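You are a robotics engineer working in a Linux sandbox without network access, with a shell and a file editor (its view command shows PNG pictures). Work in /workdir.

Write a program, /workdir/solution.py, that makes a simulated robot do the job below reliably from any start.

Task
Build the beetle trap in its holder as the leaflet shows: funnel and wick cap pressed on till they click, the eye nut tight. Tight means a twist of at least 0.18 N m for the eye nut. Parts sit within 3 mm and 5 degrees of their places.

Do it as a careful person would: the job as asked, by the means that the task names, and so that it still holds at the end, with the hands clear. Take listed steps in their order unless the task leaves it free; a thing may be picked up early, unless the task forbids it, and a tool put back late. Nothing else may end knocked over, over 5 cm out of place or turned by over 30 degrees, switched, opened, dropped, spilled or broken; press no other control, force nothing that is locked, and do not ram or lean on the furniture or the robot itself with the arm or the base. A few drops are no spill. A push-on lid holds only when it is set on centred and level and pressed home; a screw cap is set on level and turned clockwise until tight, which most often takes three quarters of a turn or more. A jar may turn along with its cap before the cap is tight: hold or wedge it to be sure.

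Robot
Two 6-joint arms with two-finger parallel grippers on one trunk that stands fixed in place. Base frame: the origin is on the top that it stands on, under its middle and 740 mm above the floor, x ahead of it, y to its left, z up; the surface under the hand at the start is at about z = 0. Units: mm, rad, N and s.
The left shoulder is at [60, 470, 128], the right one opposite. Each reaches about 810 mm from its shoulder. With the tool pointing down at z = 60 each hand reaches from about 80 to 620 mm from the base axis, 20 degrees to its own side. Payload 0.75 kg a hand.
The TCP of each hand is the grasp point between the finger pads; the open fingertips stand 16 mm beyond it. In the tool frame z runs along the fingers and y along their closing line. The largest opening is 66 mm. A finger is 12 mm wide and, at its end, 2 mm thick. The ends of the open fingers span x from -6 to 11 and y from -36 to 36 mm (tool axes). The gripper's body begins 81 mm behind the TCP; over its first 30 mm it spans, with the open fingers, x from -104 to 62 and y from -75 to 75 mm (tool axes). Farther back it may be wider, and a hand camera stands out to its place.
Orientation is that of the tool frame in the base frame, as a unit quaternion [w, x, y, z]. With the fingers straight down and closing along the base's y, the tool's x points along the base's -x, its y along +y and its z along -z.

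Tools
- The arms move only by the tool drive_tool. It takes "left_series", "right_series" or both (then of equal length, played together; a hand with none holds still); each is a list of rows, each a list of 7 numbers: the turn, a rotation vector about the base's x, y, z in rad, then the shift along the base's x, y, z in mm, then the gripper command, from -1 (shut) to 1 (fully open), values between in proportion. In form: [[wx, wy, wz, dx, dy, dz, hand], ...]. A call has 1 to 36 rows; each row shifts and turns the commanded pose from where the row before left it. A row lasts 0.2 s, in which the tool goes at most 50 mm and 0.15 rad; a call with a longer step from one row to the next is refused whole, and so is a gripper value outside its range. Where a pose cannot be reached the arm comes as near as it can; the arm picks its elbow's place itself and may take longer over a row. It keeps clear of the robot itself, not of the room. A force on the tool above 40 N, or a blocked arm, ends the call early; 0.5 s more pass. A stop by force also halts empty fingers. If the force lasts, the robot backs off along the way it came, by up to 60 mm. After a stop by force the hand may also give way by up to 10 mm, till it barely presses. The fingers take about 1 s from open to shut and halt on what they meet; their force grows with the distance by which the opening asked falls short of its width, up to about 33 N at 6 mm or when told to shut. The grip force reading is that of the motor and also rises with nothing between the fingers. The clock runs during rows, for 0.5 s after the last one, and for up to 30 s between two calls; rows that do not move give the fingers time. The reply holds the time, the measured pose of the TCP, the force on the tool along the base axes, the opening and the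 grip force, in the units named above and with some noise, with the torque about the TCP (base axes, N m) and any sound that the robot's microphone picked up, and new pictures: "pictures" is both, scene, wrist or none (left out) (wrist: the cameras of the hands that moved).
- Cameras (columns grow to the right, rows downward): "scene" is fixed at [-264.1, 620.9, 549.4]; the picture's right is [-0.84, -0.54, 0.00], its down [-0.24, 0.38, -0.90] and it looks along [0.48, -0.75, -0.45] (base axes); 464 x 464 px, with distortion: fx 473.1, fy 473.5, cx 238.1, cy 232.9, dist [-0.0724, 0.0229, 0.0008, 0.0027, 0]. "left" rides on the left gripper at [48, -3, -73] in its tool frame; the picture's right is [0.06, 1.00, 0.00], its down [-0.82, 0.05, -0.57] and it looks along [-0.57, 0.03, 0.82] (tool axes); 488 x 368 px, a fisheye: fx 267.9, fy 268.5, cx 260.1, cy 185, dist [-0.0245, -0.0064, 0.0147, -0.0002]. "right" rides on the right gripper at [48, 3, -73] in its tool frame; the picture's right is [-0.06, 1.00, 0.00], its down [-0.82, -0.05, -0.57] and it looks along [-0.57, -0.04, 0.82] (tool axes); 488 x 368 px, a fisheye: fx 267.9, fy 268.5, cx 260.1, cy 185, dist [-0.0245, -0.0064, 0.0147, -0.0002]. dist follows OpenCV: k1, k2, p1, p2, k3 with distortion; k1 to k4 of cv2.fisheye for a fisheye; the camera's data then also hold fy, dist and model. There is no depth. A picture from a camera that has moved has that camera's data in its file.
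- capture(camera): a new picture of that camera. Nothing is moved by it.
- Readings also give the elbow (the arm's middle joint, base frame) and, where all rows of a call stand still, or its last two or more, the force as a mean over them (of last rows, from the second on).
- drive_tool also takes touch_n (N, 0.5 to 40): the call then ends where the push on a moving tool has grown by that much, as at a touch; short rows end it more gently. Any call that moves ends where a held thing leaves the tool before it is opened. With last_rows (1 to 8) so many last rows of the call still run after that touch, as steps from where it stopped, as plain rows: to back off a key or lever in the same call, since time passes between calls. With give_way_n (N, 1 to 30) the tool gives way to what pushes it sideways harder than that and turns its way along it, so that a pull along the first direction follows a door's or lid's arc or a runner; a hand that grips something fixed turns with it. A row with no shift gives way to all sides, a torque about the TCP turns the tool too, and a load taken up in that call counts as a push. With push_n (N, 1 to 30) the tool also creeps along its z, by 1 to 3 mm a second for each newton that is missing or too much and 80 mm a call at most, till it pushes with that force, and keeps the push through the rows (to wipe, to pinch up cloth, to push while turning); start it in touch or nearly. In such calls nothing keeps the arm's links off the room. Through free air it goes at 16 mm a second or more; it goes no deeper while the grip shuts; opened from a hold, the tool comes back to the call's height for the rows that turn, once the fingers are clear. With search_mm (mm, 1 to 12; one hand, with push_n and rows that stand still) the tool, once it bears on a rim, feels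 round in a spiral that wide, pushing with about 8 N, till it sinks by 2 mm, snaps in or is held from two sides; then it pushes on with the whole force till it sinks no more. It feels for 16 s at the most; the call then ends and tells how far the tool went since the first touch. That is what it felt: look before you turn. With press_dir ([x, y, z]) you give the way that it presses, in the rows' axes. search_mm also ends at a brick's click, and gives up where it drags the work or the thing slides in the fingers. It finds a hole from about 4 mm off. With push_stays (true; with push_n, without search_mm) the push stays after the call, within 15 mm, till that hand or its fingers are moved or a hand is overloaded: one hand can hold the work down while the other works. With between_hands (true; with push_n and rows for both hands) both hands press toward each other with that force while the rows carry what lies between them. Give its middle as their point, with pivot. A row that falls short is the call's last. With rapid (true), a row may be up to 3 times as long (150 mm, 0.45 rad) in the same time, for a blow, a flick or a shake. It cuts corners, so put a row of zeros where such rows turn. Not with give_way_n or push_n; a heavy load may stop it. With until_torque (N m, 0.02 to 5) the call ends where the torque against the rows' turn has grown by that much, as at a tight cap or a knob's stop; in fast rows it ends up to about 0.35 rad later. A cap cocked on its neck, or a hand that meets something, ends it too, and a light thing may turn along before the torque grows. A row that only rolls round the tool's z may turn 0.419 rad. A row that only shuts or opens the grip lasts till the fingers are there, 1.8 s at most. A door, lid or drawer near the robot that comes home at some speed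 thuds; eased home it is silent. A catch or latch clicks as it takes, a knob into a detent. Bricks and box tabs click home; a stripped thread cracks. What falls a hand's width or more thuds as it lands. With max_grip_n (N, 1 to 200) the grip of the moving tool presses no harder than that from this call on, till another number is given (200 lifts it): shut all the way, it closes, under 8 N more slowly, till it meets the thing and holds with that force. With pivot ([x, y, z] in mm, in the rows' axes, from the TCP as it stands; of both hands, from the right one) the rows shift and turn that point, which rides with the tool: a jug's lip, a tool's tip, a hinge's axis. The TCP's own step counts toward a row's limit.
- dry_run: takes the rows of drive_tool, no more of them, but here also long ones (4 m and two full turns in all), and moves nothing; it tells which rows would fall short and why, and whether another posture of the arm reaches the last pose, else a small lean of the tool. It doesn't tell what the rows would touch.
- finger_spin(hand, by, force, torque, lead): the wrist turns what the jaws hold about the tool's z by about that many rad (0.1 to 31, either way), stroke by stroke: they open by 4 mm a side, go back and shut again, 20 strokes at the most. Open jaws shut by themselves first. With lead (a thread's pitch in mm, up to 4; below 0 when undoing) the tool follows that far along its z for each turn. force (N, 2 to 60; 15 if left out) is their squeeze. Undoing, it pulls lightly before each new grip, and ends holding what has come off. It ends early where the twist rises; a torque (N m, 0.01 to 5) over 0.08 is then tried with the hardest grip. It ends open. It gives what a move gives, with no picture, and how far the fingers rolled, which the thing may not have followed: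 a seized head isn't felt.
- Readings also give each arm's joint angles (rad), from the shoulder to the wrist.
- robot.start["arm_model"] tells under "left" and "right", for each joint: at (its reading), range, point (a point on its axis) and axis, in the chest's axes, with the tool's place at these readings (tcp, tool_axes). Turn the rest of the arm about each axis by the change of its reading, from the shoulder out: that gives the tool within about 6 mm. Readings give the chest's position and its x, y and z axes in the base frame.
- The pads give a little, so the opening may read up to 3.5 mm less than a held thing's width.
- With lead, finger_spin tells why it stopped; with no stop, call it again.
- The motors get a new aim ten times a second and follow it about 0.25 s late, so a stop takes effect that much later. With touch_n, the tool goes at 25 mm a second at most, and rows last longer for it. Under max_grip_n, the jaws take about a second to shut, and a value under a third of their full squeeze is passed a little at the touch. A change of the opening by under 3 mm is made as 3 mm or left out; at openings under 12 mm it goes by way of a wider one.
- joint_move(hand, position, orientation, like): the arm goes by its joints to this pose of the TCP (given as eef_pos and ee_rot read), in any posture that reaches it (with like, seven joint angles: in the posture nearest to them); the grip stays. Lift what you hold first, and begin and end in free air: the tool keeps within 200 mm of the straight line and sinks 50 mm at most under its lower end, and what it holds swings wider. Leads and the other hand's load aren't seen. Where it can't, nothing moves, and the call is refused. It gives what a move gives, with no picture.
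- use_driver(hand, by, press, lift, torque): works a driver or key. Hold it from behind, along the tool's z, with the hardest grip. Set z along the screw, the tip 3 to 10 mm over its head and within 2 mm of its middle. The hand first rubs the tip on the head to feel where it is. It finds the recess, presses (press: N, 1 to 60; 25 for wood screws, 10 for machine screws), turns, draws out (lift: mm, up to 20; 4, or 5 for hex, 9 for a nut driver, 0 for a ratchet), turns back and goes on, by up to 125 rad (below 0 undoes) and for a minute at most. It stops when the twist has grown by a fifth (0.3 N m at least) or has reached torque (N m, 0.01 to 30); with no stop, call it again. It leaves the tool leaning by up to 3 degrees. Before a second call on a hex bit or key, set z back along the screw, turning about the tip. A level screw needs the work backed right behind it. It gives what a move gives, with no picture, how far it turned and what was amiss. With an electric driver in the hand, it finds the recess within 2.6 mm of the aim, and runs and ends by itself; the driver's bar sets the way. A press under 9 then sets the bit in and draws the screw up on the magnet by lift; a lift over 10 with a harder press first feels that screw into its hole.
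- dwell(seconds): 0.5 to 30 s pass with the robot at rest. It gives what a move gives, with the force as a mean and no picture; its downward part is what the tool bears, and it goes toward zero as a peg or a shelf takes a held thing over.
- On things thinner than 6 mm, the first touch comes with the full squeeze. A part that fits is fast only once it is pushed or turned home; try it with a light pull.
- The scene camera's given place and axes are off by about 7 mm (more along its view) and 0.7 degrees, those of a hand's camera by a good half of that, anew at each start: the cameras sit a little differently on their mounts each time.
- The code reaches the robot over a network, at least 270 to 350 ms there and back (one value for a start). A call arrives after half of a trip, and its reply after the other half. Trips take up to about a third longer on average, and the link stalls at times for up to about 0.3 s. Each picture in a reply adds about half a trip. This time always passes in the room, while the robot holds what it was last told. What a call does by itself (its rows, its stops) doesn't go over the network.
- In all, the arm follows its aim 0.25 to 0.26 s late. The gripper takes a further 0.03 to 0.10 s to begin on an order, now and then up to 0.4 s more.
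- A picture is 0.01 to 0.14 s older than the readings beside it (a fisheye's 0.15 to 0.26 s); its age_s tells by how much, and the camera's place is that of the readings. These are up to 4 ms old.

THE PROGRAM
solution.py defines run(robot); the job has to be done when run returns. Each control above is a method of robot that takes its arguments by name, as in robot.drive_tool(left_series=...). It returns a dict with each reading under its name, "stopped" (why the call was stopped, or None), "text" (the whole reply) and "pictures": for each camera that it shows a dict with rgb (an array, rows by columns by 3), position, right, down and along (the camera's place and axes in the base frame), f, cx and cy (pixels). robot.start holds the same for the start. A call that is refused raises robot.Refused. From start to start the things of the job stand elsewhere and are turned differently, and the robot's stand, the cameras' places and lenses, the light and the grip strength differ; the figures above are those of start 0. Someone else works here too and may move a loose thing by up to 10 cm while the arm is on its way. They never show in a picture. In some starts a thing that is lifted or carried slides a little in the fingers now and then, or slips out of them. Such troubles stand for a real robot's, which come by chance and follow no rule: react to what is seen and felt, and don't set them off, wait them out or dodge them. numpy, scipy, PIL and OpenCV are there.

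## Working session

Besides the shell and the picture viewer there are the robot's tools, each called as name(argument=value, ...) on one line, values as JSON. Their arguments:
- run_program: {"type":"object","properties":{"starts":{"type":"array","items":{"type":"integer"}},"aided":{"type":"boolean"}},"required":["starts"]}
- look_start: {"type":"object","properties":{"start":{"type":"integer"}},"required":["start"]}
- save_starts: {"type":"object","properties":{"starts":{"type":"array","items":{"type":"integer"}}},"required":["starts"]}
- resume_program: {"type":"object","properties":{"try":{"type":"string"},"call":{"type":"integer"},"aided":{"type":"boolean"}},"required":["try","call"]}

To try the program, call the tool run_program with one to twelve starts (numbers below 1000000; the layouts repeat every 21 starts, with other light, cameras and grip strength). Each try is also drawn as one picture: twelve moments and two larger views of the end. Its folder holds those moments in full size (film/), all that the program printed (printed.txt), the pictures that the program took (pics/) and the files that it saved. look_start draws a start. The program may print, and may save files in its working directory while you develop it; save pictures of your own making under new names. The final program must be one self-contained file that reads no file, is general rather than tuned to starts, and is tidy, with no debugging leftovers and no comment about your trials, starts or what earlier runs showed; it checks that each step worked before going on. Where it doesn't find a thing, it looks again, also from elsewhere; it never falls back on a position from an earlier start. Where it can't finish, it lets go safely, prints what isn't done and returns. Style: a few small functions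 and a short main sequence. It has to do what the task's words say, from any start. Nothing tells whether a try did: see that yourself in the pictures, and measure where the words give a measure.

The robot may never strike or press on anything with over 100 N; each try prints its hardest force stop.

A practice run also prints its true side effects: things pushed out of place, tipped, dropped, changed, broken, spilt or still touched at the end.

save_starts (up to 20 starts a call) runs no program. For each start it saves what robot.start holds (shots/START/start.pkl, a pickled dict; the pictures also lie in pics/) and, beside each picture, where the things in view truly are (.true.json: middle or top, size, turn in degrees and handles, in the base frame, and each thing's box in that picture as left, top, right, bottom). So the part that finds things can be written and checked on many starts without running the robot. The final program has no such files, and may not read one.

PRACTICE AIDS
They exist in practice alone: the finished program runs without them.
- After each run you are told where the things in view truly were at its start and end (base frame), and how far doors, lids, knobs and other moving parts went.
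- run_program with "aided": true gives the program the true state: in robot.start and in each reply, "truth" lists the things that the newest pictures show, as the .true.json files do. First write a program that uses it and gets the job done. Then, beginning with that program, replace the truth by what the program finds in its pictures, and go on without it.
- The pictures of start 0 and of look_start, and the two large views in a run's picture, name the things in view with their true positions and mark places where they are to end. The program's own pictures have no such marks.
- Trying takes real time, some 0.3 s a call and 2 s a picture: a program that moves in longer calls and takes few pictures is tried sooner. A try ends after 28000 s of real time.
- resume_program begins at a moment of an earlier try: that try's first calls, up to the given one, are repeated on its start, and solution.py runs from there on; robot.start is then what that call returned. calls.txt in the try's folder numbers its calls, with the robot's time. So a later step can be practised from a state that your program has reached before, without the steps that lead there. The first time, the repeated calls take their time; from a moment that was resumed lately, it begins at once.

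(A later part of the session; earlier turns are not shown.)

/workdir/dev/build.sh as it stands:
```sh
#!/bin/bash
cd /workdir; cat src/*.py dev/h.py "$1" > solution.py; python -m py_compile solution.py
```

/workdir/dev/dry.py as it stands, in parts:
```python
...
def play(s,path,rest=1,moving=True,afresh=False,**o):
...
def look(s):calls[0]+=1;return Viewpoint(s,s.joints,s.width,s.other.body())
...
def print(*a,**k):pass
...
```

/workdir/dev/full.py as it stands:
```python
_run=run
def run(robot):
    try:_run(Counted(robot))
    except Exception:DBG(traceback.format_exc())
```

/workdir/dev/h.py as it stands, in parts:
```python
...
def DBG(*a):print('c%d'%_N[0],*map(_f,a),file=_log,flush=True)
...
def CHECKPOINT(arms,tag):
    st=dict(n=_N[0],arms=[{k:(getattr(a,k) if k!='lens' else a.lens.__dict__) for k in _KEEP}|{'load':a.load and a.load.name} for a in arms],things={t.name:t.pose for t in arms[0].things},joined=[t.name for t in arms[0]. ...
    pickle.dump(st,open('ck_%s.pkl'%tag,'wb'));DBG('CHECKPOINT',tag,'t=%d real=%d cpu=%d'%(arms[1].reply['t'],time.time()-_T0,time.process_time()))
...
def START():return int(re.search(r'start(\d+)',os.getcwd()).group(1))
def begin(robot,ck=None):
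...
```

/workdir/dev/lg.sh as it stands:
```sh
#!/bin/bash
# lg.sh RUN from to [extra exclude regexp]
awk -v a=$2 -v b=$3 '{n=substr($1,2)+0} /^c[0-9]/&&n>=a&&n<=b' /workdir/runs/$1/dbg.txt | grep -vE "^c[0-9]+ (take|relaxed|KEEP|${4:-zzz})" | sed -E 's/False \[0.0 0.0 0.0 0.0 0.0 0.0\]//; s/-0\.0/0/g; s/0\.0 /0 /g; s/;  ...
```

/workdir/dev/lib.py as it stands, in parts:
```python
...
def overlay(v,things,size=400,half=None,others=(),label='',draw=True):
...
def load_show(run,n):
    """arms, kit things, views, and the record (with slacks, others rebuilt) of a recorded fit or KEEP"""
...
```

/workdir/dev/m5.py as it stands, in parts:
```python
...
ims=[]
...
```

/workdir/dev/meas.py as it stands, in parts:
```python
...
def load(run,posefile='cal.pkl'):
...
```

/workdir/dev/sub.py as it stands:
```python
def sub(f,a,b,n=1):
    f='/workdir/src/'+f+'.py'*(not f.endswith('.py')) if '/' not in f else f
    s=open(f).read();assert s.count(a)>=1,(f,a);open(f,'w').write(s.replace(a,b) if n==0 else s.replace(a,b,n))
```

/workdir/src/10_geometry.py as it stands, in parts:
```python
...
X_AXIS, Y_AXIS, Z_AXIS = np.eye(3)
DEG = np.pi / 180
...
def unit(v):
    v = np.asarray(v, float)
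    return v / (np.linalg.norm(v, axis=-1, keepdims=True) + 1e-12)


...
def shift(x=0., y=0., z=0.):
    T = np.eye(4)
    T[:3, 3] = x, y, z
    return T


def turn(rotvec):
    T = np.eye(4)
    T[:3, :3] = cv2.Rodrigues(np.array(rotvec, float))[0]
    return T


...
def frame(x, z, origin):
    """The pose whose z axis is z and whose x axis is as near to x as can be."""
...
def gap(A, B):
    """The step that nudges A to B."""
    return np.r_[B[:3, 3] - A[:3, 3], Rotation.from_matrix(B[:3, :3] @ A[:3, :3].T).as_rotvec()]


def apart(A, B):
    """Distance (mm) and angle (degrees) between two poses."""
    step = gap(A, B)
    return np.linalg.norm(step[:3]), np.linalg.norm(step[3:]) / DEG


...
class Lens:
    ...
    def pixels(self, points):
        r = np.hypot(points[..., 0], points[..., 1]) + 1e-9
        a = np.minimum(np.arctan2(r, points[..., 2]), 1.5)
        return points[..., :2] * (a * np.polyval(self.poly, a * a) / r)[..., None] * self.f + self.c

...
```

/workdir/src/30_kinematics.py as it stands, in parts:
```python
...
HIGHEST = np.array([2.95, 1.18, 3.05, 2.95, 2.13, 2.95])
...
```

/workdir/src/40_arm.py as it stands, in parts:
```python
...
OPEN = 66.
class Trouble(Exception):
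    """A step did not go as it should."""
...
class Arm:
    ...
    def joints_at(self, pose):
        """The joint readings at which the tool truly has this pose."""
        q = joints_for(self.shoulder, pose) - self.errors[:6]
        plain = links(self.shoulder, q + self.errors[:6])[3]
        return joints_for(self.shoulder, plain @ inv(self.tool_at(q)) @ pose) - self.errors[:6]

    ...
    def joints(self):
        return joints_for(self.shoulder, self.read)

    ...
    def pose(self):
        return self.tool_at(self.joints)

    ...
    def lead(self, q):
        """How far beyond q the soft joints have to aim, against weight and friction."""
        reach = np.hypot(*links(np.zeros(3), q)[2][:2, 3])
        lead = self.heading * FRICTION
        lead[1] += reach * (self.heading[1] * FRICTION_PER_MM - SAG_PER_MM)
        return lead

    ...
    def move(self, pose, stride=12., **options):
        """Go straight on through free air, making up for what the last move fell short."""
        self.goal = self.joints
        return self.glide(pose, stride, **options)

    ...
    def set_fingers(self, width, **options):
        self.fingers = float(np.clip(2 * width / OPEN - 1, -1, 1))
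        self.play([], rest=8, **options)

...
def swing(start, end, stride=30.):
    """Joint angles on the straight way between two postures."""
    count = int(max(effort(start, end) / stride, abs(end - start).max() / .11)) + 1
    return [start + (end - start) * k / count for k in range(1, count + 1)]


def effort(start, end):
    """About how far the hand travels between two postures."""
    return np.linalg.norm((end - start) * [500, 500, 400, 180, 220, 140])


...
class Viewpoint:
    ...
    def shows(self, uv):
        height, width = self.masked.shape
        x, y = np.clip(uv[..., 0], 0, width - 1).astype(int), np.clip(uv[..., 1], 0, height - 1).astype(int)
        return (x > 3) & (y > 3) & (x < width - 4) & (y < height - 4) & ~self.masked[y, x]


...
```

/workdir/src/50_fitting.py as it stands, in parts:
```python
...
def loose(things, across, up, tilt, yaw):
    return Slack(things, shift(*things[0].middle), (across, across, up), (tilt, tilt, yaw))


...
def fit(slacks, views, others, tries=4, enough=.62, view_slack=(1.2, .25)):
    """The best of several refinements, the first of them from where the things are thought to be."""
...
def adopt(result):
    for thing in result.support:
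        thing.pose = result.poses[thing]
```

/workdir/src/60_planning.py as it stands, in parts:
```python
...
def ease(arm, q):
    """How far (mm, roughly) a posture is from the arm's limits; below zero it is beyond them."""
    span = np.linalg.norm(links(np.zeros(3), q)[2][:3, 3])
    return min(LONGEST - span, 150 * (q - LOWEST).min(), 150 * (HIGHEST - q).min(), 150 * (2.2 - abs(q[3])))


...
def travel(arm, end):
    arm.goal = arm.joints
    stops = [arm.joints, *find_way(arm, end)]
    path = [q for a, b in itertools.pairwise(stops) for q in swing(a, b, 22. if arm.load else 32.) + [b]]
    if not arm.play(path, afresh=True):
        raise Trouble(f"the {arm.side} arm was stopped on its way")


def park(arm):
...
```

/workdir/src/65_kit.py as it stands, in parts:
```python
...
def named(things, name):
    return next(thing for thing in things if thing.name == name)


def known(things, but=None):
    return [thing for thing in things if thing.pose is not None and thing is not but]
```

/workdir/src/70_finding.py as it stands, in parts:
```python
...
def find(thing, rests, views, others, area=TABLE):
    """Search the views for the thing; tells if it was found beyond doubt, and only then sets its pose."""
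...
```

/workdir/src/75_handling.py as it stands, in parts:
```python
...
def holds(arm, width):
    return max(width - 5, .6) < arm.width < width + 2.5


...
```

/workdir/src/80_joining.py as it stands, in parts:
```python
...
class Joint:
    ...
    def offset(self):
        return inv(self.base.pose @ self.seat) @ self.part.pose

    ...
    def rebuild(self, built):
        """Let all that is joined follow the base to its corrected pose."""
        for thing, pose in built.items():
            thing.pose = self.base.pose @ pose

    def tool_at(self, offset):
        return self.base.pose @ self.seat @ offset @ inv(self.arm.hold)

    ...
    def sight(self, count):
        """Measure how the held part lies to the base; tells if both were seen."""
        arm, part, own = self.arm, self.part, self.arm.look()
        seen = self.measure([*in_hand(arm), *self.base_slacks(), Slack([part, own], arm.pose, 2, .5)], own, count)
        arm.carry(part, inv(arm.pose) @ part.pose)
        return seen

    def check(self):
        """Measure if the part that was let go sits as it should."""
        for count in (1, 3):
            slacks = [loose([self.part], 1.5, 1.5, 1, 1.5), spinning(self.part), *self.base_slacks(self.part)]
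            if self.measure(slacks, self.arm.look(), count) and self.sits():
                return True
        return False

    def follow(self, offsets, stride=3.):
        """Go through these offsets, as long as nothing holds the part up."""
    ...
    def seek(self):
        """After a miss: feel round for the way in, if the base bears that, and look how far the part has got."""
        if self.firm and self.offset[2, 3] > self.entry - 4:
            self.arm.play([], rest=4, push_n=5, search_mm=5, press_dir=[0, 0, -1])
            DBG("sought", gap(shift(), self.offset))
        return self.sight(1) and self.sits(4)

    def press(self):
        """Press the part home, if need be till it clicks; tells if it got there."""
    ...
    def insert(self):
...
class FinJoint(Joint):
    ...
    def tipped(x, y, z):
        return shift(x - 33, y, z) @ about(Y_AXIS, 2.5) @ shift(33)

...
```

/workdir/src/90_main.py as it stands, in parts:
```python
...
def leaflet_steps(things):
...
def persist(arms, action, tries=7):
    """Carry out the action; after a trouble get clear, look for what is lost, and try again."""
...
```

```bash
cd /workdir && cp -r src /tmp/src_bak4 && cat > /tmp/e1.py <<'E'
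import sys;sys.path.insert(0,'/workdir/dev')
from sub import sub
sub('80_joining','''    entry: the height at which the two first meet; mouth: where that is on the base; clicks: it has a catch;
    firm: the base stays put if the part is rubbed over it.
''','''    entry: the height at which the two first meet; mouth: where that is on the base; clicks: it has a catch.
''')
sub('80_joining','''mouth=None, clicks=False, firm=False):
        self.part, self.base, self.seats, self.entry, self.clicks, self.firm = part, base, seats, entry, clicks, firm
''','''mouth=None, clicks=False):
        self.part, self.base, self.seats, self.entry, self.clicks = part, base, seats, entry, clicks
''')
sub('80_joining','''    def seek(self):
        """After a miss: feel round for the way in, if the base bears that, and look how far the part has got."""
        if self.firm and self.offset[2, 3] > self.entry - 4:
            self.arm.play([], rest=4, push_n=5, search_mm=5, press_dir=[0, 0, -1])
            DBG("sought", gap(shift(), self.offset))
        return self.sight(1) and self.sits(4)

''','')
sub('80_joining','''or self.seek() and self.press():''','''or self.sight(1) and self.sits(4) and self.press():''')
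sub('80_joining','''            self.arm.move(self.tool_at(offset), stride)
            DBG("follow", offset[:3, 3], gap(offset, self.offset))
            if offset[2, 3] < min(self.offset[2, 3] - 4.5, self.entry):
''','''            free = self.arm.move(self.tool_at(offset), stride) and np.hypot(*(self.offset - offset)[:2, 3]) < 8
            DBG("follow", offset[:3, 3], gap(offset, self.offset))
            if not free or offset[2, 3] < min(self.offset[2, 3] - 4.5, self.entry):
''')
sub('80_joining','''        self.follow([self.tipped(out, y, 38) for out in (11.5, 9.5, 7.5)])
''','''        if not self.follow([self.tipped(out, y, 38) for out in (11.5, 9.5, 7.5)]):
            return False
''')
sub('90_main',', 28, firm=True)',', 28)')
sub('90_main',', clicks=True, firm=True)',', clicks=True)')
sub('40_arm','''        for q in path:
            self.heading = np.clip(self.heading + moving''','''        extra *= min(1, 40 / (1 + effort(0, extra)))
        for q in path:
            self.heading = np.clip(.96 * self.heading + moving''')
sub('40_arm','''        self.goal, self.aim = self.joints, self.joints + self.lead(self.joints)
        picture''','''        self.start_afresh()
        picture''')
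sub('40_arm','''    def carry(self, part, hold=None):''','''    def start_afresh(self):
        """Reckon the aim from where the arm hangs in free air."""
        self.goal, self.aim = self.joints, self.joints + self.lead(self.joints)

    def carry(self, part, hold=None):''')
sub('60_planning','''        raise Trouble(f"the {arm.side} arm was stopped on its way")
''','''        raise Trouble(f"the {arm.side} arm was stopped on its way")
    if apart(arm.pose, arm.tool_at(arm.aim - arm.lead(end)))[0] > 16:
        DBG("RESYNC", gap(arm.tool_at(end), arm.pose))
        arm.start_afresh()
        arm.play(swing(arm.goal, end))
''')
sub('75_handling','''(min(part.sure, .45) if part.last_pose is None else .3)''','''(min(part.sure, .45) if part.last_pose is None and part.slot is None else .3)''')
E
python /tmp/e1.py; cat > src/82_nut.py <<'E'


class NutJoint(Joint):
    """The nut is set on the stud from the side, and then turned from above by its eye, half a turn at a time."""
    THREAD, TORQUE, EYE = 3.5, .33, 6.2

    def sits(self, within=2.5):
        return np.linalg.norm(self.offset[:2, 3]) < within + 1 and self.offset[2, 3] < within

    def stand(self, height=0.):
        """A posture with a finger on either side of the eye, leaning no more than the reach demands."""
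        point = carry(self.base.pose @ self.seat, (0, 0, 37.5 + height))
        out = unit((point - self.arm.shoulder) * [1, 1, 0])
        for lean in np.arange(0, .6, .01):
            tools = [frame(way * self.part.pose[:3, 0], lean * out - Z_AXIS, point) for way in (1, -1)]
            q = min((self.arm.joints_at(tool) for tool in tools), key=lambda q: abs(q[5] + 1.3))
            if ease(self.arm, q) > 3:
                return q
        raise Trouble("the nut is out of reach from above")

    def find_eye(self):
        """Measure from the own hand how the nut is turned, and how far it has come down."""
        view, built = self.arm.look(), self.built()
        height = np.clip(self.offset[2, 3], -self.THREAD, 0)
        self.part.pose = self.base.pose @ self.seat @ frame(self.offset[:3, 0], Z_AXIS, (0, 0, height))
        slacks = [loose([self.part], .2, .7, .3, 26), loose([self.base, self.part], 1.5, 1, .5, 1)]
        result = fit(slacks, [view], known(self.arm.things), 5, .45)
        if min(result.support.values()) < .25:
            raise Trouble("the nut does not show on the stud")
        adopt(result)
        self.rebuild(built)
        DBG("eye", gap(shift(), self.offset))

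    def twist(self, angle, stride):
        """Roll the hand clockwise; tells if the twist ended that."""
        arm, start = self.arm, self.arm.joints[5]
        rolls = np.arange(stride / 2, min(angle, HIGHEST[5] - .05 - start), stride)
        arm.play([arm.goal + np.eye(6)[5] * roll for roll in rolls], until_torque=self.TORQUE)
        turned = arm.joints[5] - start
        DBG("twist", turned / DEG, gap(arm.tool_at(self.stand()), arm.pose)[:3], arm.reply[arm.side + "_torque"][2], arm.reply[arm.side + "_wrist_force"], arm.width)
        self.part.pose = self.part.pose @ turn([0, 0, -turned]) @ shift(z=-turned / 2 / np.pi)
        return "torque" in arm.stop

    def stroke(self):
        """Grip the eye, turn it, let go and roll back; tells if it is tight, which takes two stops by the twist."""
        arm = self.arm
        arm.play(swing(arm.goal, np.r_[arm.goal[:5], self.stand()[5]]))
        arm.set_fingers(0., max_grip_n=200)
        DBG("grip", arm.width, gap(arm.tool_at(self.stand()), arm.pose), arm.reply[arm.side + "_torque"][2], arm.reply[arm.side + "_wrist_force"])
        tight = holds(arm, self.EYE) and self.twist(np.pi, .09) and self.twist(.6, .03)
        arm.set_fingers(OPEN)
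        arm.goal = arm.joints
        arm.play(swing(arm.goal, self.stand()), moving=False)
        self.find_eye()
        return tight

    def finish(self, arms):
        self.arm = arm = min(arms, key=lambda a: np.linalg.norm(a.shoulder - self.part.middle))
        park(arm.other)
        arm.fingers = 1.
        travel(arm, self.stand(45))
        for height in (30, 15, 4):
            arm.move(arm.tool_at(self.stand(height)))
        self.find_eye()
        arm.move(arm.tool_at(self.stand()))
        tight = any(self.stroke() for _ in range(16))
        for height in (10, 25, 45):
            arm.move(arm.tool_at(self.stand(height)))
        if not (tight and self.check() and self.offset[2, 3] < -1.5):
            raise Trouble("the nut is not tight")
E
cat > dev/res.py <<'E'
def run(robot):
    try:
        ck=open('/workdir/dev/ck.txt').read().strip()
        arms,things=begin(robot,ck%START() if '%' in ck else ck);steps=leaflet_steps(things);name=ck.split('ck_')[1][:-4]
        k=([s.part.name.replace(' ','') for s in steps]+['found']).index(name)+1
        for step in steps[k%(len(steps)+1):]:
            persist(arms,functools.partial(step.make,arms));CHECKPOINT(arms,step.part.name.replace(' ',''))
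    except Exception:DBG(traceback.format_exc())
E
echo '037_start%d/ck_roof.pkl' > dev/ck.txt; dev/build.sh dev/res.py; python - <<'E'
import pickle,numpy as np
for s in (31,30):
    st=pickle.load(open(f'/workdir/runs/037_start{s}/ck_roof.pkl','rb'))
    print(st['n'],{k:float('%.1g'%abs(v[:3,:3]@v[:3,:3].T-np.eye(3)).max()) for k,v in st['things'].items() if k in('roof','funnel','jar','holder')})
E
```

```text
389 {'roof': 7e-10, 'funnel': 7e-10, 'jar': 1e-09, 'holder': 1e-16}
372 {'roof': 8e-10, 'funnel': 8e-10, 'jar': 2e-09, 'holder': 2e-16}
```

resume_program(try="037_start31", call=389, aided=true)

```text
start 31: the program ran to its end; ended at 1886 s after 219 calls; force stops 0; side effects: none; picture: runs/040_start31/film.png
truly, at the start (base frame, mm): catch jar middle [403.0, 284.0, 38.0], turned 170.0 degrees; drain strainer middle [182.0, -33.0, 29.0], turned 134.0 degrees; trap fin middle [203.0, 228.0, 70.0], turned -11.0 degrees; trap fin middle [195.0, 183.0, 70.0], turned -11.0 degrees; trap fin middle [187.0, 139.0, 70.0], turned -11.0 degrees; trap fin middle [178.0, 95.0, 70.0], turned -11.0 degrees; trap roof middle [333.0, -397.0, 12.0], turned -74.0 degrees; lure vial middle [274.0, -47.0, 38.0], turned 29.0 degrees; trap funnel middle [248.0, -158.0, 78.0], turned 165.0 degrees; eye nut middle [111.0, -331.0, 8.0], turned -114.0 degrees; wick cap middle [166.0, -185.0, 10.0], turned 132.0 degrees; fin rack middle [167.0, 166.0, 22.0], turned -101.0 degrees; trap leaflet middle [613.0, -19.0, 133.0], turned -86.0 degrees
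truly, at the end (base frame, mm): catch jar middle [290.0, -40.0, 46.0], turned 179.0 degrees; drain strainer middle [289.0, -39.0, 41.0], turned 0.0 degrees; trap fin middle [250.0, -39.0, 179.0], turned 179.0 degrees; trap fin middle [291.0, -1.0, 179.0], turned 89.0 degrees; trap fin middle [330.0, -41.0, 179.0], turned -1.0 degrees; trap roof middle [290.0, -40.0, 247.0], turned -91.0 degrees; lure vial middle [259.0, -69.0, 237.0], turned 177.0 degrees; trap funnel middle [290.0, -40.0, 174.0], turned -91.0 degrees; eye nut middle [290.0, -40.0, 284.0], turned 133.0 degrees; wick cap middle [259.0, -69.0, 267.0], turned 173.0 degrees; fin rack middle [167.0, 167.0, 22.0], turned -101.0 degrees; trap leaflet middle [613.0, -19.0, 133.0], turned -86.0 degrees
```

```bash
cd /workdir; dev/lg.sh 040_start31 389 700 "follow|eye |measured" | cut -c1-130
```

```text
c389 moves nut ('right', 80)
c392 #1 recheck nut 66 [-0.3 0.3 -0.5 -0.5 -0.3 -0.6] E<2 -1 0 t-0 y0> 0s
c397 grip nut 18.60 20.00 33.20
c406 #2 sight nut 61 74 [-0.1 0.6 0.3 -0.2 -0.2 -0.6] E<3 -1 0 t-0 y-1> E<3 -1 0 t0 y-1> 8s
c411 press 4 [-1.0 0 1.3 -0.2 0.1 0.2] [2.7 2.5 9.9]
c418 #3 check nut 71 72 [-1.3 0 -0.5 0.4 0 0.9] E<2 -1 0 t1 y0> E<2 -1 0 t0 y-1> 0s
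c424 #4 find_eye nut 51 79 [-0.3 -0.5 -0.3 0 -0.1 -1.3] E<2 -1 -1 t0 y-1> E<2 -2 0 t0 y-1> 0s
c427 grip 6.10 [0.5 0.1 1.7 0.4 0 0.2] 02 [-2.3 -2.5 -0.2]
c428 twist 177.41 [5.2 -1.7 4.1] 0.07 [-7.2 -17.6 -17.3] 2.70
c431 #5 find_eye nut 49 83 [-0.5 0.3 -0.1 0 0 -1.8] E<2 -3 -2 t0 y-2> E<3 -3 0 t0 y-1> 0s
c433 grip 18.60 [-1.1 1.9 -6.8 -0.5 0.5 0.5] 02 [2.4 4.6 2.1]
c436 #6 find_eye nut 55 74 [0 0.4 -0.1 0 0 0.5] E<2 -2 -2 t0 y-2> E<2 -2 0 t0 y-0> 0s
c438 grip 5.70 [-0.8 -1.4 0.9 -0.2 0.3 -0.3] 0.01 [-6.2 -9.2 -1.2]
c439 twist 177.23 [5.0 -4.0 4.1] 0.01 [-9.4 -18.3 -17.7] 2.70
c442 #7 find_eye nut 55 82 [-0.3 -0.1 0.5 0 -0.1 -0.8] E<2 -2 -1 t0 y-1> E<2 -2 1 t0 y1> 0s
c444 grip 18.60 [-0.8 1.7 -8.6 -0.6 0.7 0.4] 0.03 [-2.3 -4.5 -1.0]
c447 #8 find_eye nut 55 79 [0.1 0.2 -0.2 0.1 -0.1 -0.1] E<1 -2 -1 t0 y-1> E<2 -2 1 t0 y1> 0s
c449 grip 3.00 [-0.8 -0.3 3.3 0.5 -0.1 0.0] 01 [8.6 16.7 14.7]
c450 twist 177.52 [1.6 -4.0 5.1] 0.12 [6.5 5.8 3.3] 2.70
c453 #9 find_eye nut 53 73 [0.4 -0.2 0.2 0 0 -1.2] E<2 -2 -1 t0 y-2> E<2 -1 1 t0 y2> 0s
c455 grip 3.40 [-3.3 -0.7 5.6 0.6 -0.2 0.4] 05 [-4.6 -8.0 -0.4]
c456 twist 177.29 [-0.3 -0.8 3.5] 0.07 [4.7 5.7 3.9] 3.00
c459 #10 find_eye nut 50 79 [-0.1 0 0 0 -0.1 -1.3] E<2 -2 -1 t0 y-1> E<2 -3 0 t0 y2> 0s
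c461 grip 6.10 [-0.2 -0.6 -2.8 -0.3 0.2 0.3] 02 [-5.9 -11.4 -1.1]
c462 twist 177.52 [2.3 -3.0 0.1] 0.11 [-1.4 -6.3 -3.0] 6.10
c465 #11 find_eye nut 56 79 [-0.2 0 -0.2 0 0.1 -2.3] E<3 -1 -2 t0 y-2> E<2 -2 0 t0 y1> 0s
c467 grip 6.10 [-0.2 1.1 -3.9 0 0.2 0.1] 02 [-2.9 -4.4 1.1]
c468 twist 177.60 [2.6 -1.5 -4.1] 0.06 [-9.2 -19.2 -9.1] 6.10
c471 #12 find_eye nut 48 76 [0.2 -0.3 0.1 0.1 0 8.9] E<2 -2 -1 t0 y-2> E<2 -2 1 t0 y1> 0s
c473 grip 3.00 [-2.8 -1.0 1.3 -0.6 0.4 -0.4] 0.05 [2.7 4.4 8.7]
c474 twist 177.00 [-0.6 -3.7 0.7] 02 [-6.3 -12.4 -2.1] 2.70
c477 #13 find_eye nut 60 78 [0.3 -0.4 -0.3 0.2 -0.1 -2.1] E<2 -2 -1 t0 y-2> E<1 -2 1 t0 y1> 0s
c479 grip 2.70 [-1.1 2.2 0.3 0 -0.1 0] 0.01 [-4.6 -5.9 0.1]
c480 twist 177.14 [2.4 0.9 -0.2] 0.09 [4.6 3.7 5.7] 2.70
c483 #14 find_eye nut 47 81 [0.2 -0.2 -0.5 -0.2 0.1 1.5] E<2 -2 -1 t0 y1> E<2 -3 1 t0 y0> 0s
c485 grip 18.60 [1.8 3.8 -17.9 -1.7 0.8 0.2] 03 [2.4 4.3 0.9]
c488 #15 find_eye nut 56 78 [-0.1 0.4 -0.7 0.2 -0.1 -2.8] E<2 -2 -1 t0 y-1> E<2 -3 1 t0 y-0> 0s
c490 grip 5.70 [-0.3 0 -3.1 -0.3 0.3 0.4] 0.01 [9.8 17.3 11.2]
c491 STOPPED stopped in row 11 (right hand): the torque grew by the amount asked
c491 twist 45.24 [-3.0 -1.9 0.0] 0.02 [-0.4 0.7 -1.3] 4.90
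c492 STOPPED stopped in row 4 (right hand): the torque grew by the amount asked
c492 twist 0.77 [-4.0 -2.0 -0.7] 0.09 [4.4 7.4 7.0] 4.90
c495 #16 find_eye nut 54 80 [0.1 0.6 -0.5 -0.1 0.1 6.8] E<2 -1 -1 t0 y-2> E<2 -3 1 t0 y0> 0s
c501 #17 check nut 66 71 [0.8 -0.1 1.2 0.6 -0.3 0.1] E<3 -2 1 t1 y-1> E<3 -2 1 t0 y-0> 2s
c501 CHECKPOINT nut t=1515 real=1746 cpu=42
c501 moves vial ('right', 15)
c505 #18 recheck vial 61 [2.4 -0.5 -0.2 0 0 -0.2] E<3 -2 -0 t0 y0> 0s
c510 grip vial 24.30 26.00 33.10
c521 #19 sight vial 53 78 [0.6 0.1 0.1 -0.7 -1.2 -0.1] E<3 -1 0 t1 y0> E<3 -2 0 t0 y-0> 5s
c529 press 4 [-0.8 -0.1 0.1 0.1 0 0.2] [4.9 11.2 13.3]
c536 #20 check vial 64 82 [1.0 -0.3 0.8 0.3 -0.8 0.1] E<3 -1 -1 t1 y0> E<4 -1 -0 t0 y-0> 0s
c536 CHECKPOINT vial t=1650 real=1914 cpu=67
c573 find cap 0.71 [168.0 -186.8 0.0] 0.08
c573 moves cap ('right', 10)
c575 #22 recheck cap 77 [-0.6 -0.2 -0.4 0.2 0.3 0.3] E<1 -1 -1 t0 y0> 0s
c580 grip cap 20.90 22.00 32.90
c589 #23 sight cap 69 55 [1.4 0.8 0.5 0.8 -1.3 0] E<3 -2 0 t-0 y0> E<3 -1 -1 t0 y0> 0s
c594 SOUND heard: snap
c594 press 10 [-0.7 -1.3 -0.1 -0.2 0.2 0.3] [-2.0 -4.1 9.4]
c601 #24 check cap 74 45 [1.8 0.6 0 -0.1 -0.8 0.1] E<4 -2 -3 t1 y0> E<4 -1 -0 t1 y0> 0s
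c608 #25 check cap 68 42 [-0.4 0 1.8 0 0.1 0.0] E<3 -2 -1 t1 y0> E<3 -1 -0 t1 y0> 0s
c608 CHECKPOINT cap t=1863 real=2152 cpu=87
```

```bash
cd /workdir && python - <<'E'
import numpy as np
np.set_printoptions(precision=1,suppress=True,linewidth=200)
J=np.loadtxt('runs/040_start31/joints.txt')
for r in J:
    if 425<=r[0]<=496 and r[1]==1:print(r[[0,3]].astype(int),'q0',np.degrees(r[[6,7,9]]),'g0',np.degrees(r[[12,13,15]]),'goal',np.degrees(r[[24,25,27]]),'h',r[[30,31]],'got',np.degrees(r[[36,37,39]]))
E
sed -n '/c536 CHECK/,/c573 find/p' runs/040_start31/dbg.txt; grep -n "cap" runs/037_start31/dbg.txt | head -5
```

```text
[425   1] q0 [ 27.7  36.  109.9] g0 [ 27.7  36.  109.9] goal [ 27.9  35.4 110.2] h [ 1. -1.] got [ 27.9  35.  110.2]
[426   1] q0 [ 27.9  35.  110.2] g0 [ 27.9  35.4 110.2] goal [ 27.9  35.4 110.2] h [ 1. -1.] got [ 27.9  35.  110.2]
[428  35] q0 [ 27.8  35.1 110.1] g0 [ 27.9  35.4 110.2] goal [ 27.9  35.4 110.2] h [ 0.2 -0.2] got [ 28.   34.4 110.3]
[430  29] q0 [ 28.1  33.7 110.6] g0 [ 28.1  33.7 110.6] goal [ 27.9  35.4 110.2] h [ 0.1 -0.1] got [ 28.1  36.4 109.7]
[432   1] q0 [ 28.1  36.4 109.7] g0 [ 27.9  35.4 110.2] goal [ 27.9  35.4 110.2] h [ 0.1 -0.1] got [ 28.   36.5 109.6]
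[435   1] q0 [ 28.   36.5 109.6] g0 [ 28.   36.5 109.6] goal [ 27.9  35.3 110.2] h [ 0.1 -0.1] got [ 28.   35.2 110.2]
[437   1] q0 [ 28.   35.2 110.2] g0 [ 27.9  35.3 110.2] goal [ 27.9  35.3 110.2] h [ 0.1 -0.1] got [ 27.9  35.3 110.2]
[439  35] q0 [ 28.   34.9 110.9] g0 [ 27.9  35.3 110.2] goal [ 27.9  35.3 110.2] h [ 0. -0.] got [ 27.9  34.6 110.7]
[441  29] q0 [ 28.1  34.3 110.6] g0 [ 28.1  34.3 110.6] goal [ 28.   35.1 110.4] h [ 0. -0.] got [ 28.   36.9 109.5]
[443   1] q0 [ 28.   36.9 109.5] g0 [ 28.   35.1 110.4] goal [ 28.   35.1 110.4] h [ 0. -0.] got [ 28.   36.8 109.5]
[446   1] q0 [ 28.   36.8 109.5] g0 [ 28.   36.8 109.5] goal [ 28.   35.2 110.3] h [ 0. -0.] got [ 28.   35.3 110.3]
[448   1] q0 [ 28.   35.3 110.3] g0 [ 28.   35.2 110.3] goal [ 28.   35.2 110.3] h [ 0. -0.] got [ 28.1  34.4 110.7]
[450  35] q0 [ 27.8  34.9 110.3] g0 [ 28.   35.2 110.3] goal [ 28.   35.2 110.3] h [ 0. -0.] got [ 27.4  35.2 110.5]
[452  29] q0 [ 27.4  34.9 110.5] g0 [ 27.4  34.9 110.5] goal [ 28.1  35.  110.4] h [ 0. -0.] got [ 27.7  34.5 110.8]
[454   1] q0 [ 27.7  34.5 110.8] g0 [ 28.1  35.  110.4] goal [ 28.1  35.  110.4] h [ 0. -0.] got [ 27.5  34.8 110.6]
[456  35] q0 [ 27.5  34.8 110.6] g0 [ 28.1  35.  110.4] goal [ 28.1  35.  110.4] h [ 0. -0.] got [ 27.8  34.9 110.4]
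[458  29] q0 [ 27.9  34.9 110.6] g0 [ 27.9  34.9 110.6] goal [ 28.1  35.  110.4] h [ 0. -0.] got [ 27.6  36.4 109.3]
[460   1] q0 [ 27.6  36.4 109.3] g0 [ 28.1  35.  110.4] goal [ 28.1  35.  110.4] h [ 0. -0.] got [ 27.7  36.3 109.5]
[462  35] q0 [ 27.8  36.1 110. ] g0 [ 28.1  35.  110.4] goal [ 28.1  35.  110.4] h [ 0. -0.] got [ 27.9  35.2 110.7]
[464  29] q0 [ 27.9  34.4 110.8] g0 [ 27.9  34.4 110.8] goal [ 28.   35.1 110.4] h [ 0. -0.] got [ 27.9  36.1 109.4]
[466   1] q0 [ 27.9  36.1 109.4] g0 [ 28.   35.1 110.4] goal [ 28.   35.1 110.4] h [ 0. -0.] got [ 27.8  36.3 109.2]
[468  35] q0 [ 27.7  36.5 109.4] g0 [ 28.   35.1 110.4] goal [ 28.   35.1 110.4] h [ 0. -0.] got [ 28.2  35.7 110.3]
[470  29] q0 [ 27.7  35.8 108.8] g0 [ 27.7  35.8 108.8] goal [ 28.   35.2 110.3] h [ 0. -0.] got [ 28.1  34.7 111.3]
[472   2] q0 [ 28.1  34.7 111.3] g0 [ 28.   35.2 110.3] goal [ 28.   35.2 110.3] h [ 0. -0.] got [ 28.2  34.5 111.4]
[474  35] q0 [ 28.5  34.  111.8] g0 [ 28.   35.2 110.3] goal [ 28.   35.2 110.3] h [ 0. -0.] got [ 27.5  35.7 110.8]
[476  29] q0 [ 27.7  35.5 111. ] g0 [ 27.7  35.5 111. ] goal [ 27.9  35.3 110.3] h [ 0. -0.] got [ 28.3  35.  110.3]
[478   1] q0 [ 28.3  35.  110.3] g0 [ 27.9  35.3 110.3] goal [ 27.9  35.3 110.3] h [ 0. -0.] got [ 28.3  34.6 110.6]
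[480  35] q0 [ 28.5  34.2 110.8] g0 [ 27.9  35.3 110.3] goal [ 27.9  35.3 110.3] h [ 0. -0.] got [ 28.9  33.6 111.2]
[482  29] q0 [ 28.8  33.4 111.2] g0 [ 28.8  33.4 111.2] goal [ 27.9  35.4 110.2] h [ 0. -0.] got [ 28.8  37.5 109.1]
[484   1] q0 [ 28.8  37.5 109.1] g0 [ 27.9  35.4 110.2] goal [ 27.9  35.4 110.2] h [ 0. -0.] got [ 28.7  37.6 109. ]
[487   1] q0 [ 28.8  37.4 109.1] g0 [ 28.8  37.4 109.1] goal [ 27.8  35.5 110.2] h [ 0. -0.] got [ 28.2  36.  109.9]
[489   1] q0 [ 28.2  36.  109.9] g0 [ 27.8  35.5 110.2] goal [ 27.8  35.5 110.2] h [ 0. -0.] got [ 28.1  35.8 110. ]
[491  35] q0 [ 27.8  36.1 109.9] g0 [ 27.8  35.5 110.2] goal [ 27.6  35.8 110.8] h [ 0. -0.] got [ 27.6  35.8 110.8]
[492  20] q0 [ 27.6  35.8 110.8] g0 [ 27.6  35.8 110.8] goal [ 27.7  35.7 111. ] h [ 0. -0.] got [ 27.7  35.7 111. ]
[494   1] q0 [ 27.7  35.1 111.4] g0 [ 27.7  35.1 111.4] goal [ 27.9  35.3 110.3] h [ 0. -0.] got [ 27.6  35.8 110.1]
[496   5] q0 [ 27.6  35.8 110.1] g0 [ 27.6  35.8 110.1] goal [ 26.9  35.1 109.2] h [-1. -1.] got [ 27.6  34.8 109.3]
c536 CHECKPOINT vial t=1650 real=1914 cpu=67
c573 KEEP 21
c573 find cap 0.71 [168.0 -186.8 0.0] 0.08
8:c56 find cap 0.52 [123.5 -339.1 0.3] 0.10
9:c56 find cap 0.12 [296.8 -45.2 8.0] 0.03
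10:c56 find cap 0.14 [240.2 9.0 36.0] 0.01
```

```bash
cd /workdir && export OMP_NUM_THREADS=1 OPENBLAS_NUM_THREADS=1; cat > /tmp/e2.py <<'E'
import sys;sys.path.insert(0,'/workdir/dev')
from sub import sub
sub('82_nut','''        arm.play(swing(arm.goal, np.r_[arm.goal[:5], self.stand()[5]]))
        arm.set_fingers(0.''','''        arm.goal = (arm.goal + arm.joints) / 2
        arm.play(swing(arm.goal, self.stand()), moving=False)
        arm.set_fingers(0.''')
sub('82_nut','''        arm.goal = arm.joints
        arm.play(swing(arm.goal, self.stand()), moving=False)
        self.find_eye()''','''        arm.play(swing(arm.goal, np.r_[arm.goal[:5], self.stand()[5]]))
        self.find_eye()''')
sub('82_nut','37.5 + height','38.5 + height')
sub('82_nut','range(16)','range(20)')
E
python /tmp/e2.py; cat src/55_search.py; cat > /tmp/f1.py <<'E'
exec(open('/workdir/dev/lib.py').read())
DBG=print
arms,things,views,d=load_show('037_start31',1)
cap=named(things,'cap');print(cap.pose)
find(cap,cap.rests,views,known(things,cap))
cap.pose=shift(167,-186,0)
vs=[v for v in views if v.shows(v.pixels(cap.middle))]
print(len(vs));ims=[overlay(v,[cap],200,40,known(things,cap)) for v in vs][:16]
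while len(ims)%8:ims.append(0*ims[0])
cv2.imwrite('m.png',np.vstack([np.hstack(ims[i:i+8]) for i in range(0,len(ims),8)]))
E
python /tmp/f1.py
```

```text
# ---------------------------------------------------------------- searching for things

TABLE = np.array([[-60., -700.], [720., 450.]])


def grounded(shape, pose):
    """The pose shifted so that the shape touches the table, with its middle over the origin."""
    return shift(*-carry(pose, shape.middle)[:2], -carry(pose, shape.points)[:, 2].min()) @ pose


def resting(shape, tilt=0., spin=0., floor=0.):
    return shift(z=floor) @ grounded(shape, about(X_AXIS, tilt) @ about(Z_AXIS, spin))


def colour_maps(views, colour, others):
    """For each view: the colour's likeness and a weight, nil where other things are in the way."""
    maps = []
    for view in views:
        free = (~view.masked).astype(np.uint8)
        for other in [*others, *view.hands]:
            points = carry(inv(view.pose) @ other.pose, other.shape.cloud)
            if points[:, 2].min() > 5:
                cv2.fillConvexPoly(free, cv2.convexHull(view.lens.pixels(points).astype(np.int32)), 0)
        maps.append((view, np.uint8(255 * np.dstack([view.likeness(colour) * free, free]))))
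    return maps


def occupancy(maps, points):
    """In what share of the views each point shows in the colour."""
    sums = np.zeros((*points.shape[:2], 2), np.float32)
    for view, image in maps:
        local = carry(inv(view.pose), points).astype(np.float32)
        weight = np.minimum(1, (350 ** 2 / (local ** 2).sum(2)) ** 2) / 255
        sums += cv2.remap(image, view.lens.pixels(local).astype(np.float32), None, cv2.INTER_LINEAR) * weight[..., None]
    return sums[..., 0] / (sums[..., 1] + .15)


def outline_scores(maps, shape, rest, places):
    """How well the colour fills the shape, and no more than it, at each place (x, y, yaw)."""
    core, halo = carry(rest, shape.core), carry(rest, shape.halo)
    local = np.r_[core, halo[halo[:, 2] > 0]]
    flat = (local[:, 0] + 1j * local[:, 1]) * np.exp(1j * places[:, 2:]) + places[:, :1] + 1j * places[:, 1:2]
    filled = occupancy(maps, np.dstack([flat.real, flat.imag, local[:, 2] + 0 * flat.real]))
    return filled[:, :len(core)].mean(1) - (filled[:, len(core):] ** 2).mean(1)


def likely_places(maps, shape, rest, area, step, count=2000):
    """Places (x, y, yaw) drawn where a patch of the colour stands out."""
    cells = np.dstack(np.meshgrid(*[np.arange(low, high, step) for low, high in area.T]))
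    heights = np.percentile(carry(rest, shape.core)[:, 2], [20, 60])
    filled = np.mean([occupancy(maps, np.dstack([cells, 0 * cells[..., 0] + z])) for z in heights], 0)
    patch, around = (cv2.GaussianBlur(filled, (0, 0), s * shape.radius / step, borderType=cv2.BORDER_CONSTANT)
                     for s in (.3, 1.5))
    odds = np.maximum(patch - around, 1e-3).ravel().astype(float) ** 3
    return np.c_[RANDOM.choice(cells.reshape(-1, 2), count, p=odds / odds.sum()), RANDOM.uniform(0, 2 * np.pi, count)]


def likely_poses(maps, shape, rest, area, count=3):
    """The best few poses, well apart, for a shape that rests so within the area; with their scores."""
    step = np.clip(shape.radius / 4, 4, 25)
    places = likely_places(maps, shape, rest, area, step)
    scores, found = outline_scores(maps, shape, rest, places), []
    while len(found) < count and len(places) and scores.max() > max([.08] + [.4 * f[0] for f in found]):
        near = np.linalg.norm(places[:, :2] - places[scores.argmax(), :2], axis=1) < .4 * shape.radius + 8
        best = places[near][np.argsort(-scores[near])[:8]]
        for across, yaw in ((1, .5), (.8, .3), (.5, .2), (.3, .15), (.1, 3), (.2, .1), (.1, .05)):
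            tries = np.r_[best, np.repeat(best, 14, 0)]
            tries[len(best):] += RANDOM.normal(size=(14 * len(best), 3)) * [across * step, across * step, yaw]
            tried = outline_scores(maps, shape, rest, tries)
            best = tries[np.argsort(-tried)[:8]]
        found.append((tried.max(), shift(*best[0, :2]) @ turn([0, 0, best[0, 2]]) @ rest))
        places, scores = places[~near], scores[~near]
    return found


def facing(views, point, count=8):
    """The nearest of the views that show the point."""
    views = [view for view in views if view.shows(view.pixels(point))]
    return sorted(views, key=lambda view: np.linalg.norm(view.pose[:3, 3] - point))[:count]


def search(thing, rests, views, others, area):
    """The thing's likeliest pose within the area, and a merit for it, up to 1."""
    maps, best = colour_maps(views, thing.colour, others), (0., None)
    tries = sorted((f for rest in rests for f in likely_poses(maps, thing.shape, rest, area)), key=lambda f: -f[0])
    for score, pose in tries[:5]:
        if score > .55 * tries[0][0]:
            trial = Thing(thing.name, thing.shape, thing.colour, pose)
            result = refine([loose([trial], 6, .5, .5, 10)], facing(views, trial.middle), others)
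            best = max(best, (np.sqrt(score * result.support[trial]), result.poses[trial]), key=lambda b: b[0])
    return best
None
find cap 0.46822364643820313 [ 169.03 -186.07   -0.04] 0.162757188161958
13
```

View /workdir/m.png

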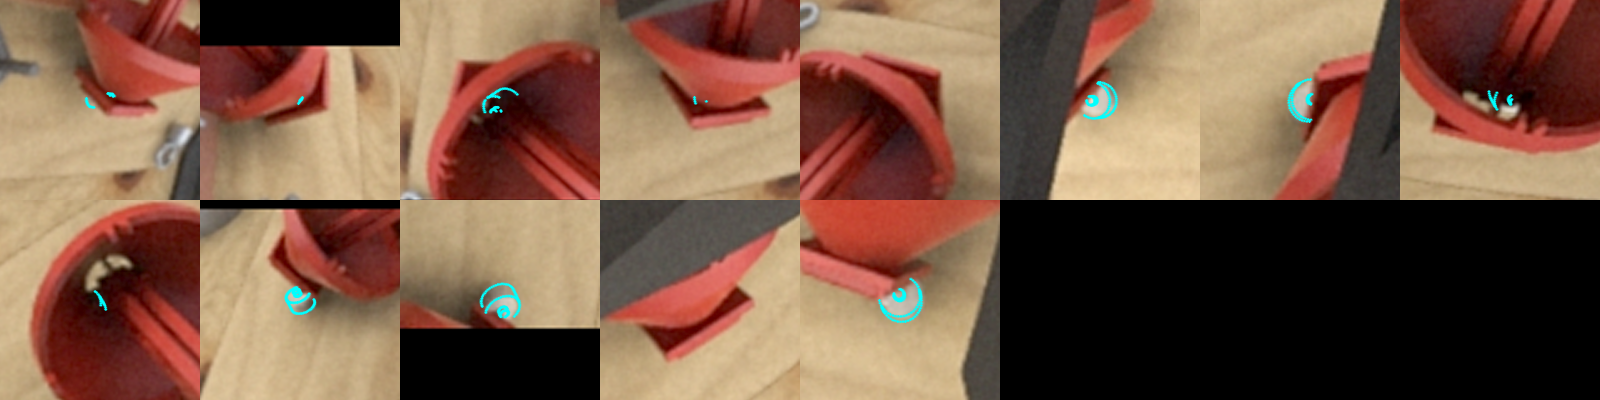

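```bash
cd /workdir && for d in runs/037_start*; do echo "$d: $(grep -E "TROUBLE|EVENT|thud" $d/dbg.txt | head -4 | cut -c1-80 | tr '\n' ';')"; done; cat dev/dry.py | head -70
```

```text
runs/037_start21: c504 TROUBLE the hand missed the nut;c524 EVENT jar truly off by [-0.8 1.5 -25.4] tilt 0;c524 EVENT strainer truly off by [-1.0 1.6 -25.7] tilt 0;c528 EVENT funnel truly off by [2.3 -2.8 -21.5] tilt 0;
runs/037_start22: 
runs/037_start23: c59 EVENT leaflet truly off by [-12.2 1.4 0.9] tilt 0;c338 TROUBLE the roof does not show as it should in the hand;c539 EVENT roof truly off by [1.2 -17.5 5.6] tilt 4;c539 EVENT funnel truly off by [-0.4 -19.2 -3.0] tilt 4;
runs/037_start24: c534 EVENT roof truly off by [5.9 11.0 5.7] tilt 3;c534 EVENT nut truly off by [9.1 11.9 9.9] tilt 3;c541 EVENT roof truly off by [5.5 -3.8 27.4] tilt 11;c541 EVENT funnel truly off by [-9.0 0.9 26.6] tilt 11;
runs/037_start25: c188 TROUBLE the strainer does not go in;c292 TROUBLE the strainer does not go in;c339 TROUBLE the left arm was stopped on its way;c445 TROUBLE the fin 2 does not sit as it should;
runs/037_start26: 
runs/037_start27: c215 TROUBLE the fin 2 is not where it was;
runs/037_start28: c56 TROUBLE no hand can bring the nut to its place;c60 EVENT leaflet truly off by [13.6 7.5 0.8] tilt 0;c105 EVENT jar truly off by [4.5 4.5 15.5] tilt 0;c217 EVENT funnel truly off by [16.1 -4.6 -6.5] tilt 21;
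runs/037_start30: c470 TROUBLE the hand missed the nut;c478 EVENT roof truly off by [-0.3 1.4 28.0] tilt 0;c478 EVENT funnel truly off by [-0.4 1.6 28.5] tilt 0;c478 EVENT jar truly off by [-0.6 2.1 28.4] tilt 0;
runs/037_start31: c442 TROUBLE the hand missed the nut;c471 TROUBLE the hand missed the nut;c494 TROUBLE the hand missed the nut;c559 EVENT jar truly off by [-0.0 -6.2 -42.7] tilt 0;
"""kinematic rehearsal of the whole plan, without pictures"""
exec(open('/workdir/dev/lib.py').read())
calls=[0];msg=[]
def play(s,path,rest=1,moving=True,afresh=False,**o):
    calls[0]+=1
    for q in path:
        if ease(s,q)<-8 and not any('LIMIT' in m for m in msg[-1:]):msg.append('LIMIT(%s %d)'%(s.side,ease(s,q)))
    if len(path):s.goal=s.aim=path[-1];s.read=links(s.shoulder,path[-1])[3]
    s.width=(s.fingers+1)*33 if s.fingers>-1 else s.held_width-1
    s.reply=s.robot.start;s.stop='torque' if 'until_torque' in o and RANDOM.uniform()<.6 else "";s.clicked=True
    if s.load:s.load.pose=s.pose@s.hold
    return True
Arm.play=play
Arm.push=lambda s,pose,*a:s.play([s.joints_at(pose)])
def look(s):calls[0]+=1;return Viewpoint(s,s.joints,s.width,s.other.body())
Arm.look=look
fit=refine=lambda slacks,*a,**k:Fit(1,{t:.7 for t in things_in(slacks)},{t:t.pose for t in things_in(slacks)})
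_grasp=grasp
def grasp(arm,part,grip):arm.held_width=grip.width;_grasp(arm,part,grip)
_observe=observe
def observe(arm,target,slacks,others,count,*a,**k):
    v=_observe(arm,target,slacks,others,count,*a,**k)
    if len(v)<count:msg.append('views%d/%d'%(len(v),count))
    return v
RoofJoint.find_stud=lambda s:None
_fe=NutJoint.find_eye
def fe(s):s.arm.held_width=20;s.part.pose=s.part.pose@shift(z=-3);_fe(s)
NutJoint.find_eye=fe
def DBG(*a):
    if a[0]=='moves':msg.append(a[1][:3]+a[1][4:5]*(a[1][:3]=='fin')+':'+'>'.join(x[0][0].upper()+str(x[1]) for x in a[2:]))
    if a[0]=='over table':msg.append('table(%s %s)'%(a[1][:3],a[2][0].upper()))
    if a[0]=='TROUBLE':msg.append('!!'+str(a[1]))
import builtins
def print(*a,**k):pass
def rehearse(s,prepare=None):
    global find_again
    arms,things=load_world(s);steps=leaflet_steps(things);msg.clear();calls[0]=0;t=time.time()
    truth=load_survey(s)[2] if any(x.pose is None for x in things) else None
    def find_again(arms,part,h):msg.append('survey(%d)'%len(survey(arms)));part.pose=true_pose([x for x in truth if x['name']=='wick cap'][0])
    for a in arms:a.play([np.array(SURVEY[a.side][-1])*DEG])
    try:
        if prepare:steps=prepare(arms,things,steps)
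        else:persist(arms,lambda:make_room(arms,steps),3)
        for step in steps:persist(arms,functools.partial(step.make,arms),3)
        for a in arms:withdraw(a);park(a)
    except Trouble:msg.append('FAILED')
    builtins.print(s,*msg,'calls',calls[0],'cpu %d'%(time.time()-t),flush=True)
if __name__=='__main__' and sys.argv[0].endswith('dry.py'):
    for s in eval(sys.argv[1]):rehearse(s)
```

```bash
cd /workdir && export OMP_NUM_THREADS=1 OPENBLAS_NUM_THREADS=1; sed -i 's/s.arm.held_width=20;/s.arm.held_width=6;/' dev/dry.py; (python dev/dry.py "(7,)" > /tmp/d1.txt 2>&1 &  python dev/dry.py "(12,)" > /tmp/d2.txt 2>&1; wait); tail -3 /tmp/d1.txt /tmp/d2.txt; dev/build.sh dev/full.py
```

```text
tail: option used in invalid context -- 3
```

```bash
cat /tmp/d1.txt /tmp/d2.txt | tail -n 8 | cut -c1-400
```

```text
7 table(nut L) jar:L15 str:R0 fun:R15 fin1:L92>R49>L54>R25 fin2:L15 fin3:L35 fin4:L15>R15 roo:R20 nut:L76 via:L45 cap:R20 calls 421 cpu 349
12 table(cap R) jar:R0 str:R0 fun:R15 fin1:L42>R5 fin2:L25 fin3:L44>R5 fin4:L19>R5 roo:R0 table(nut L) nut:L50 via:R30 cap:R0 calls 438 cpu 412
```

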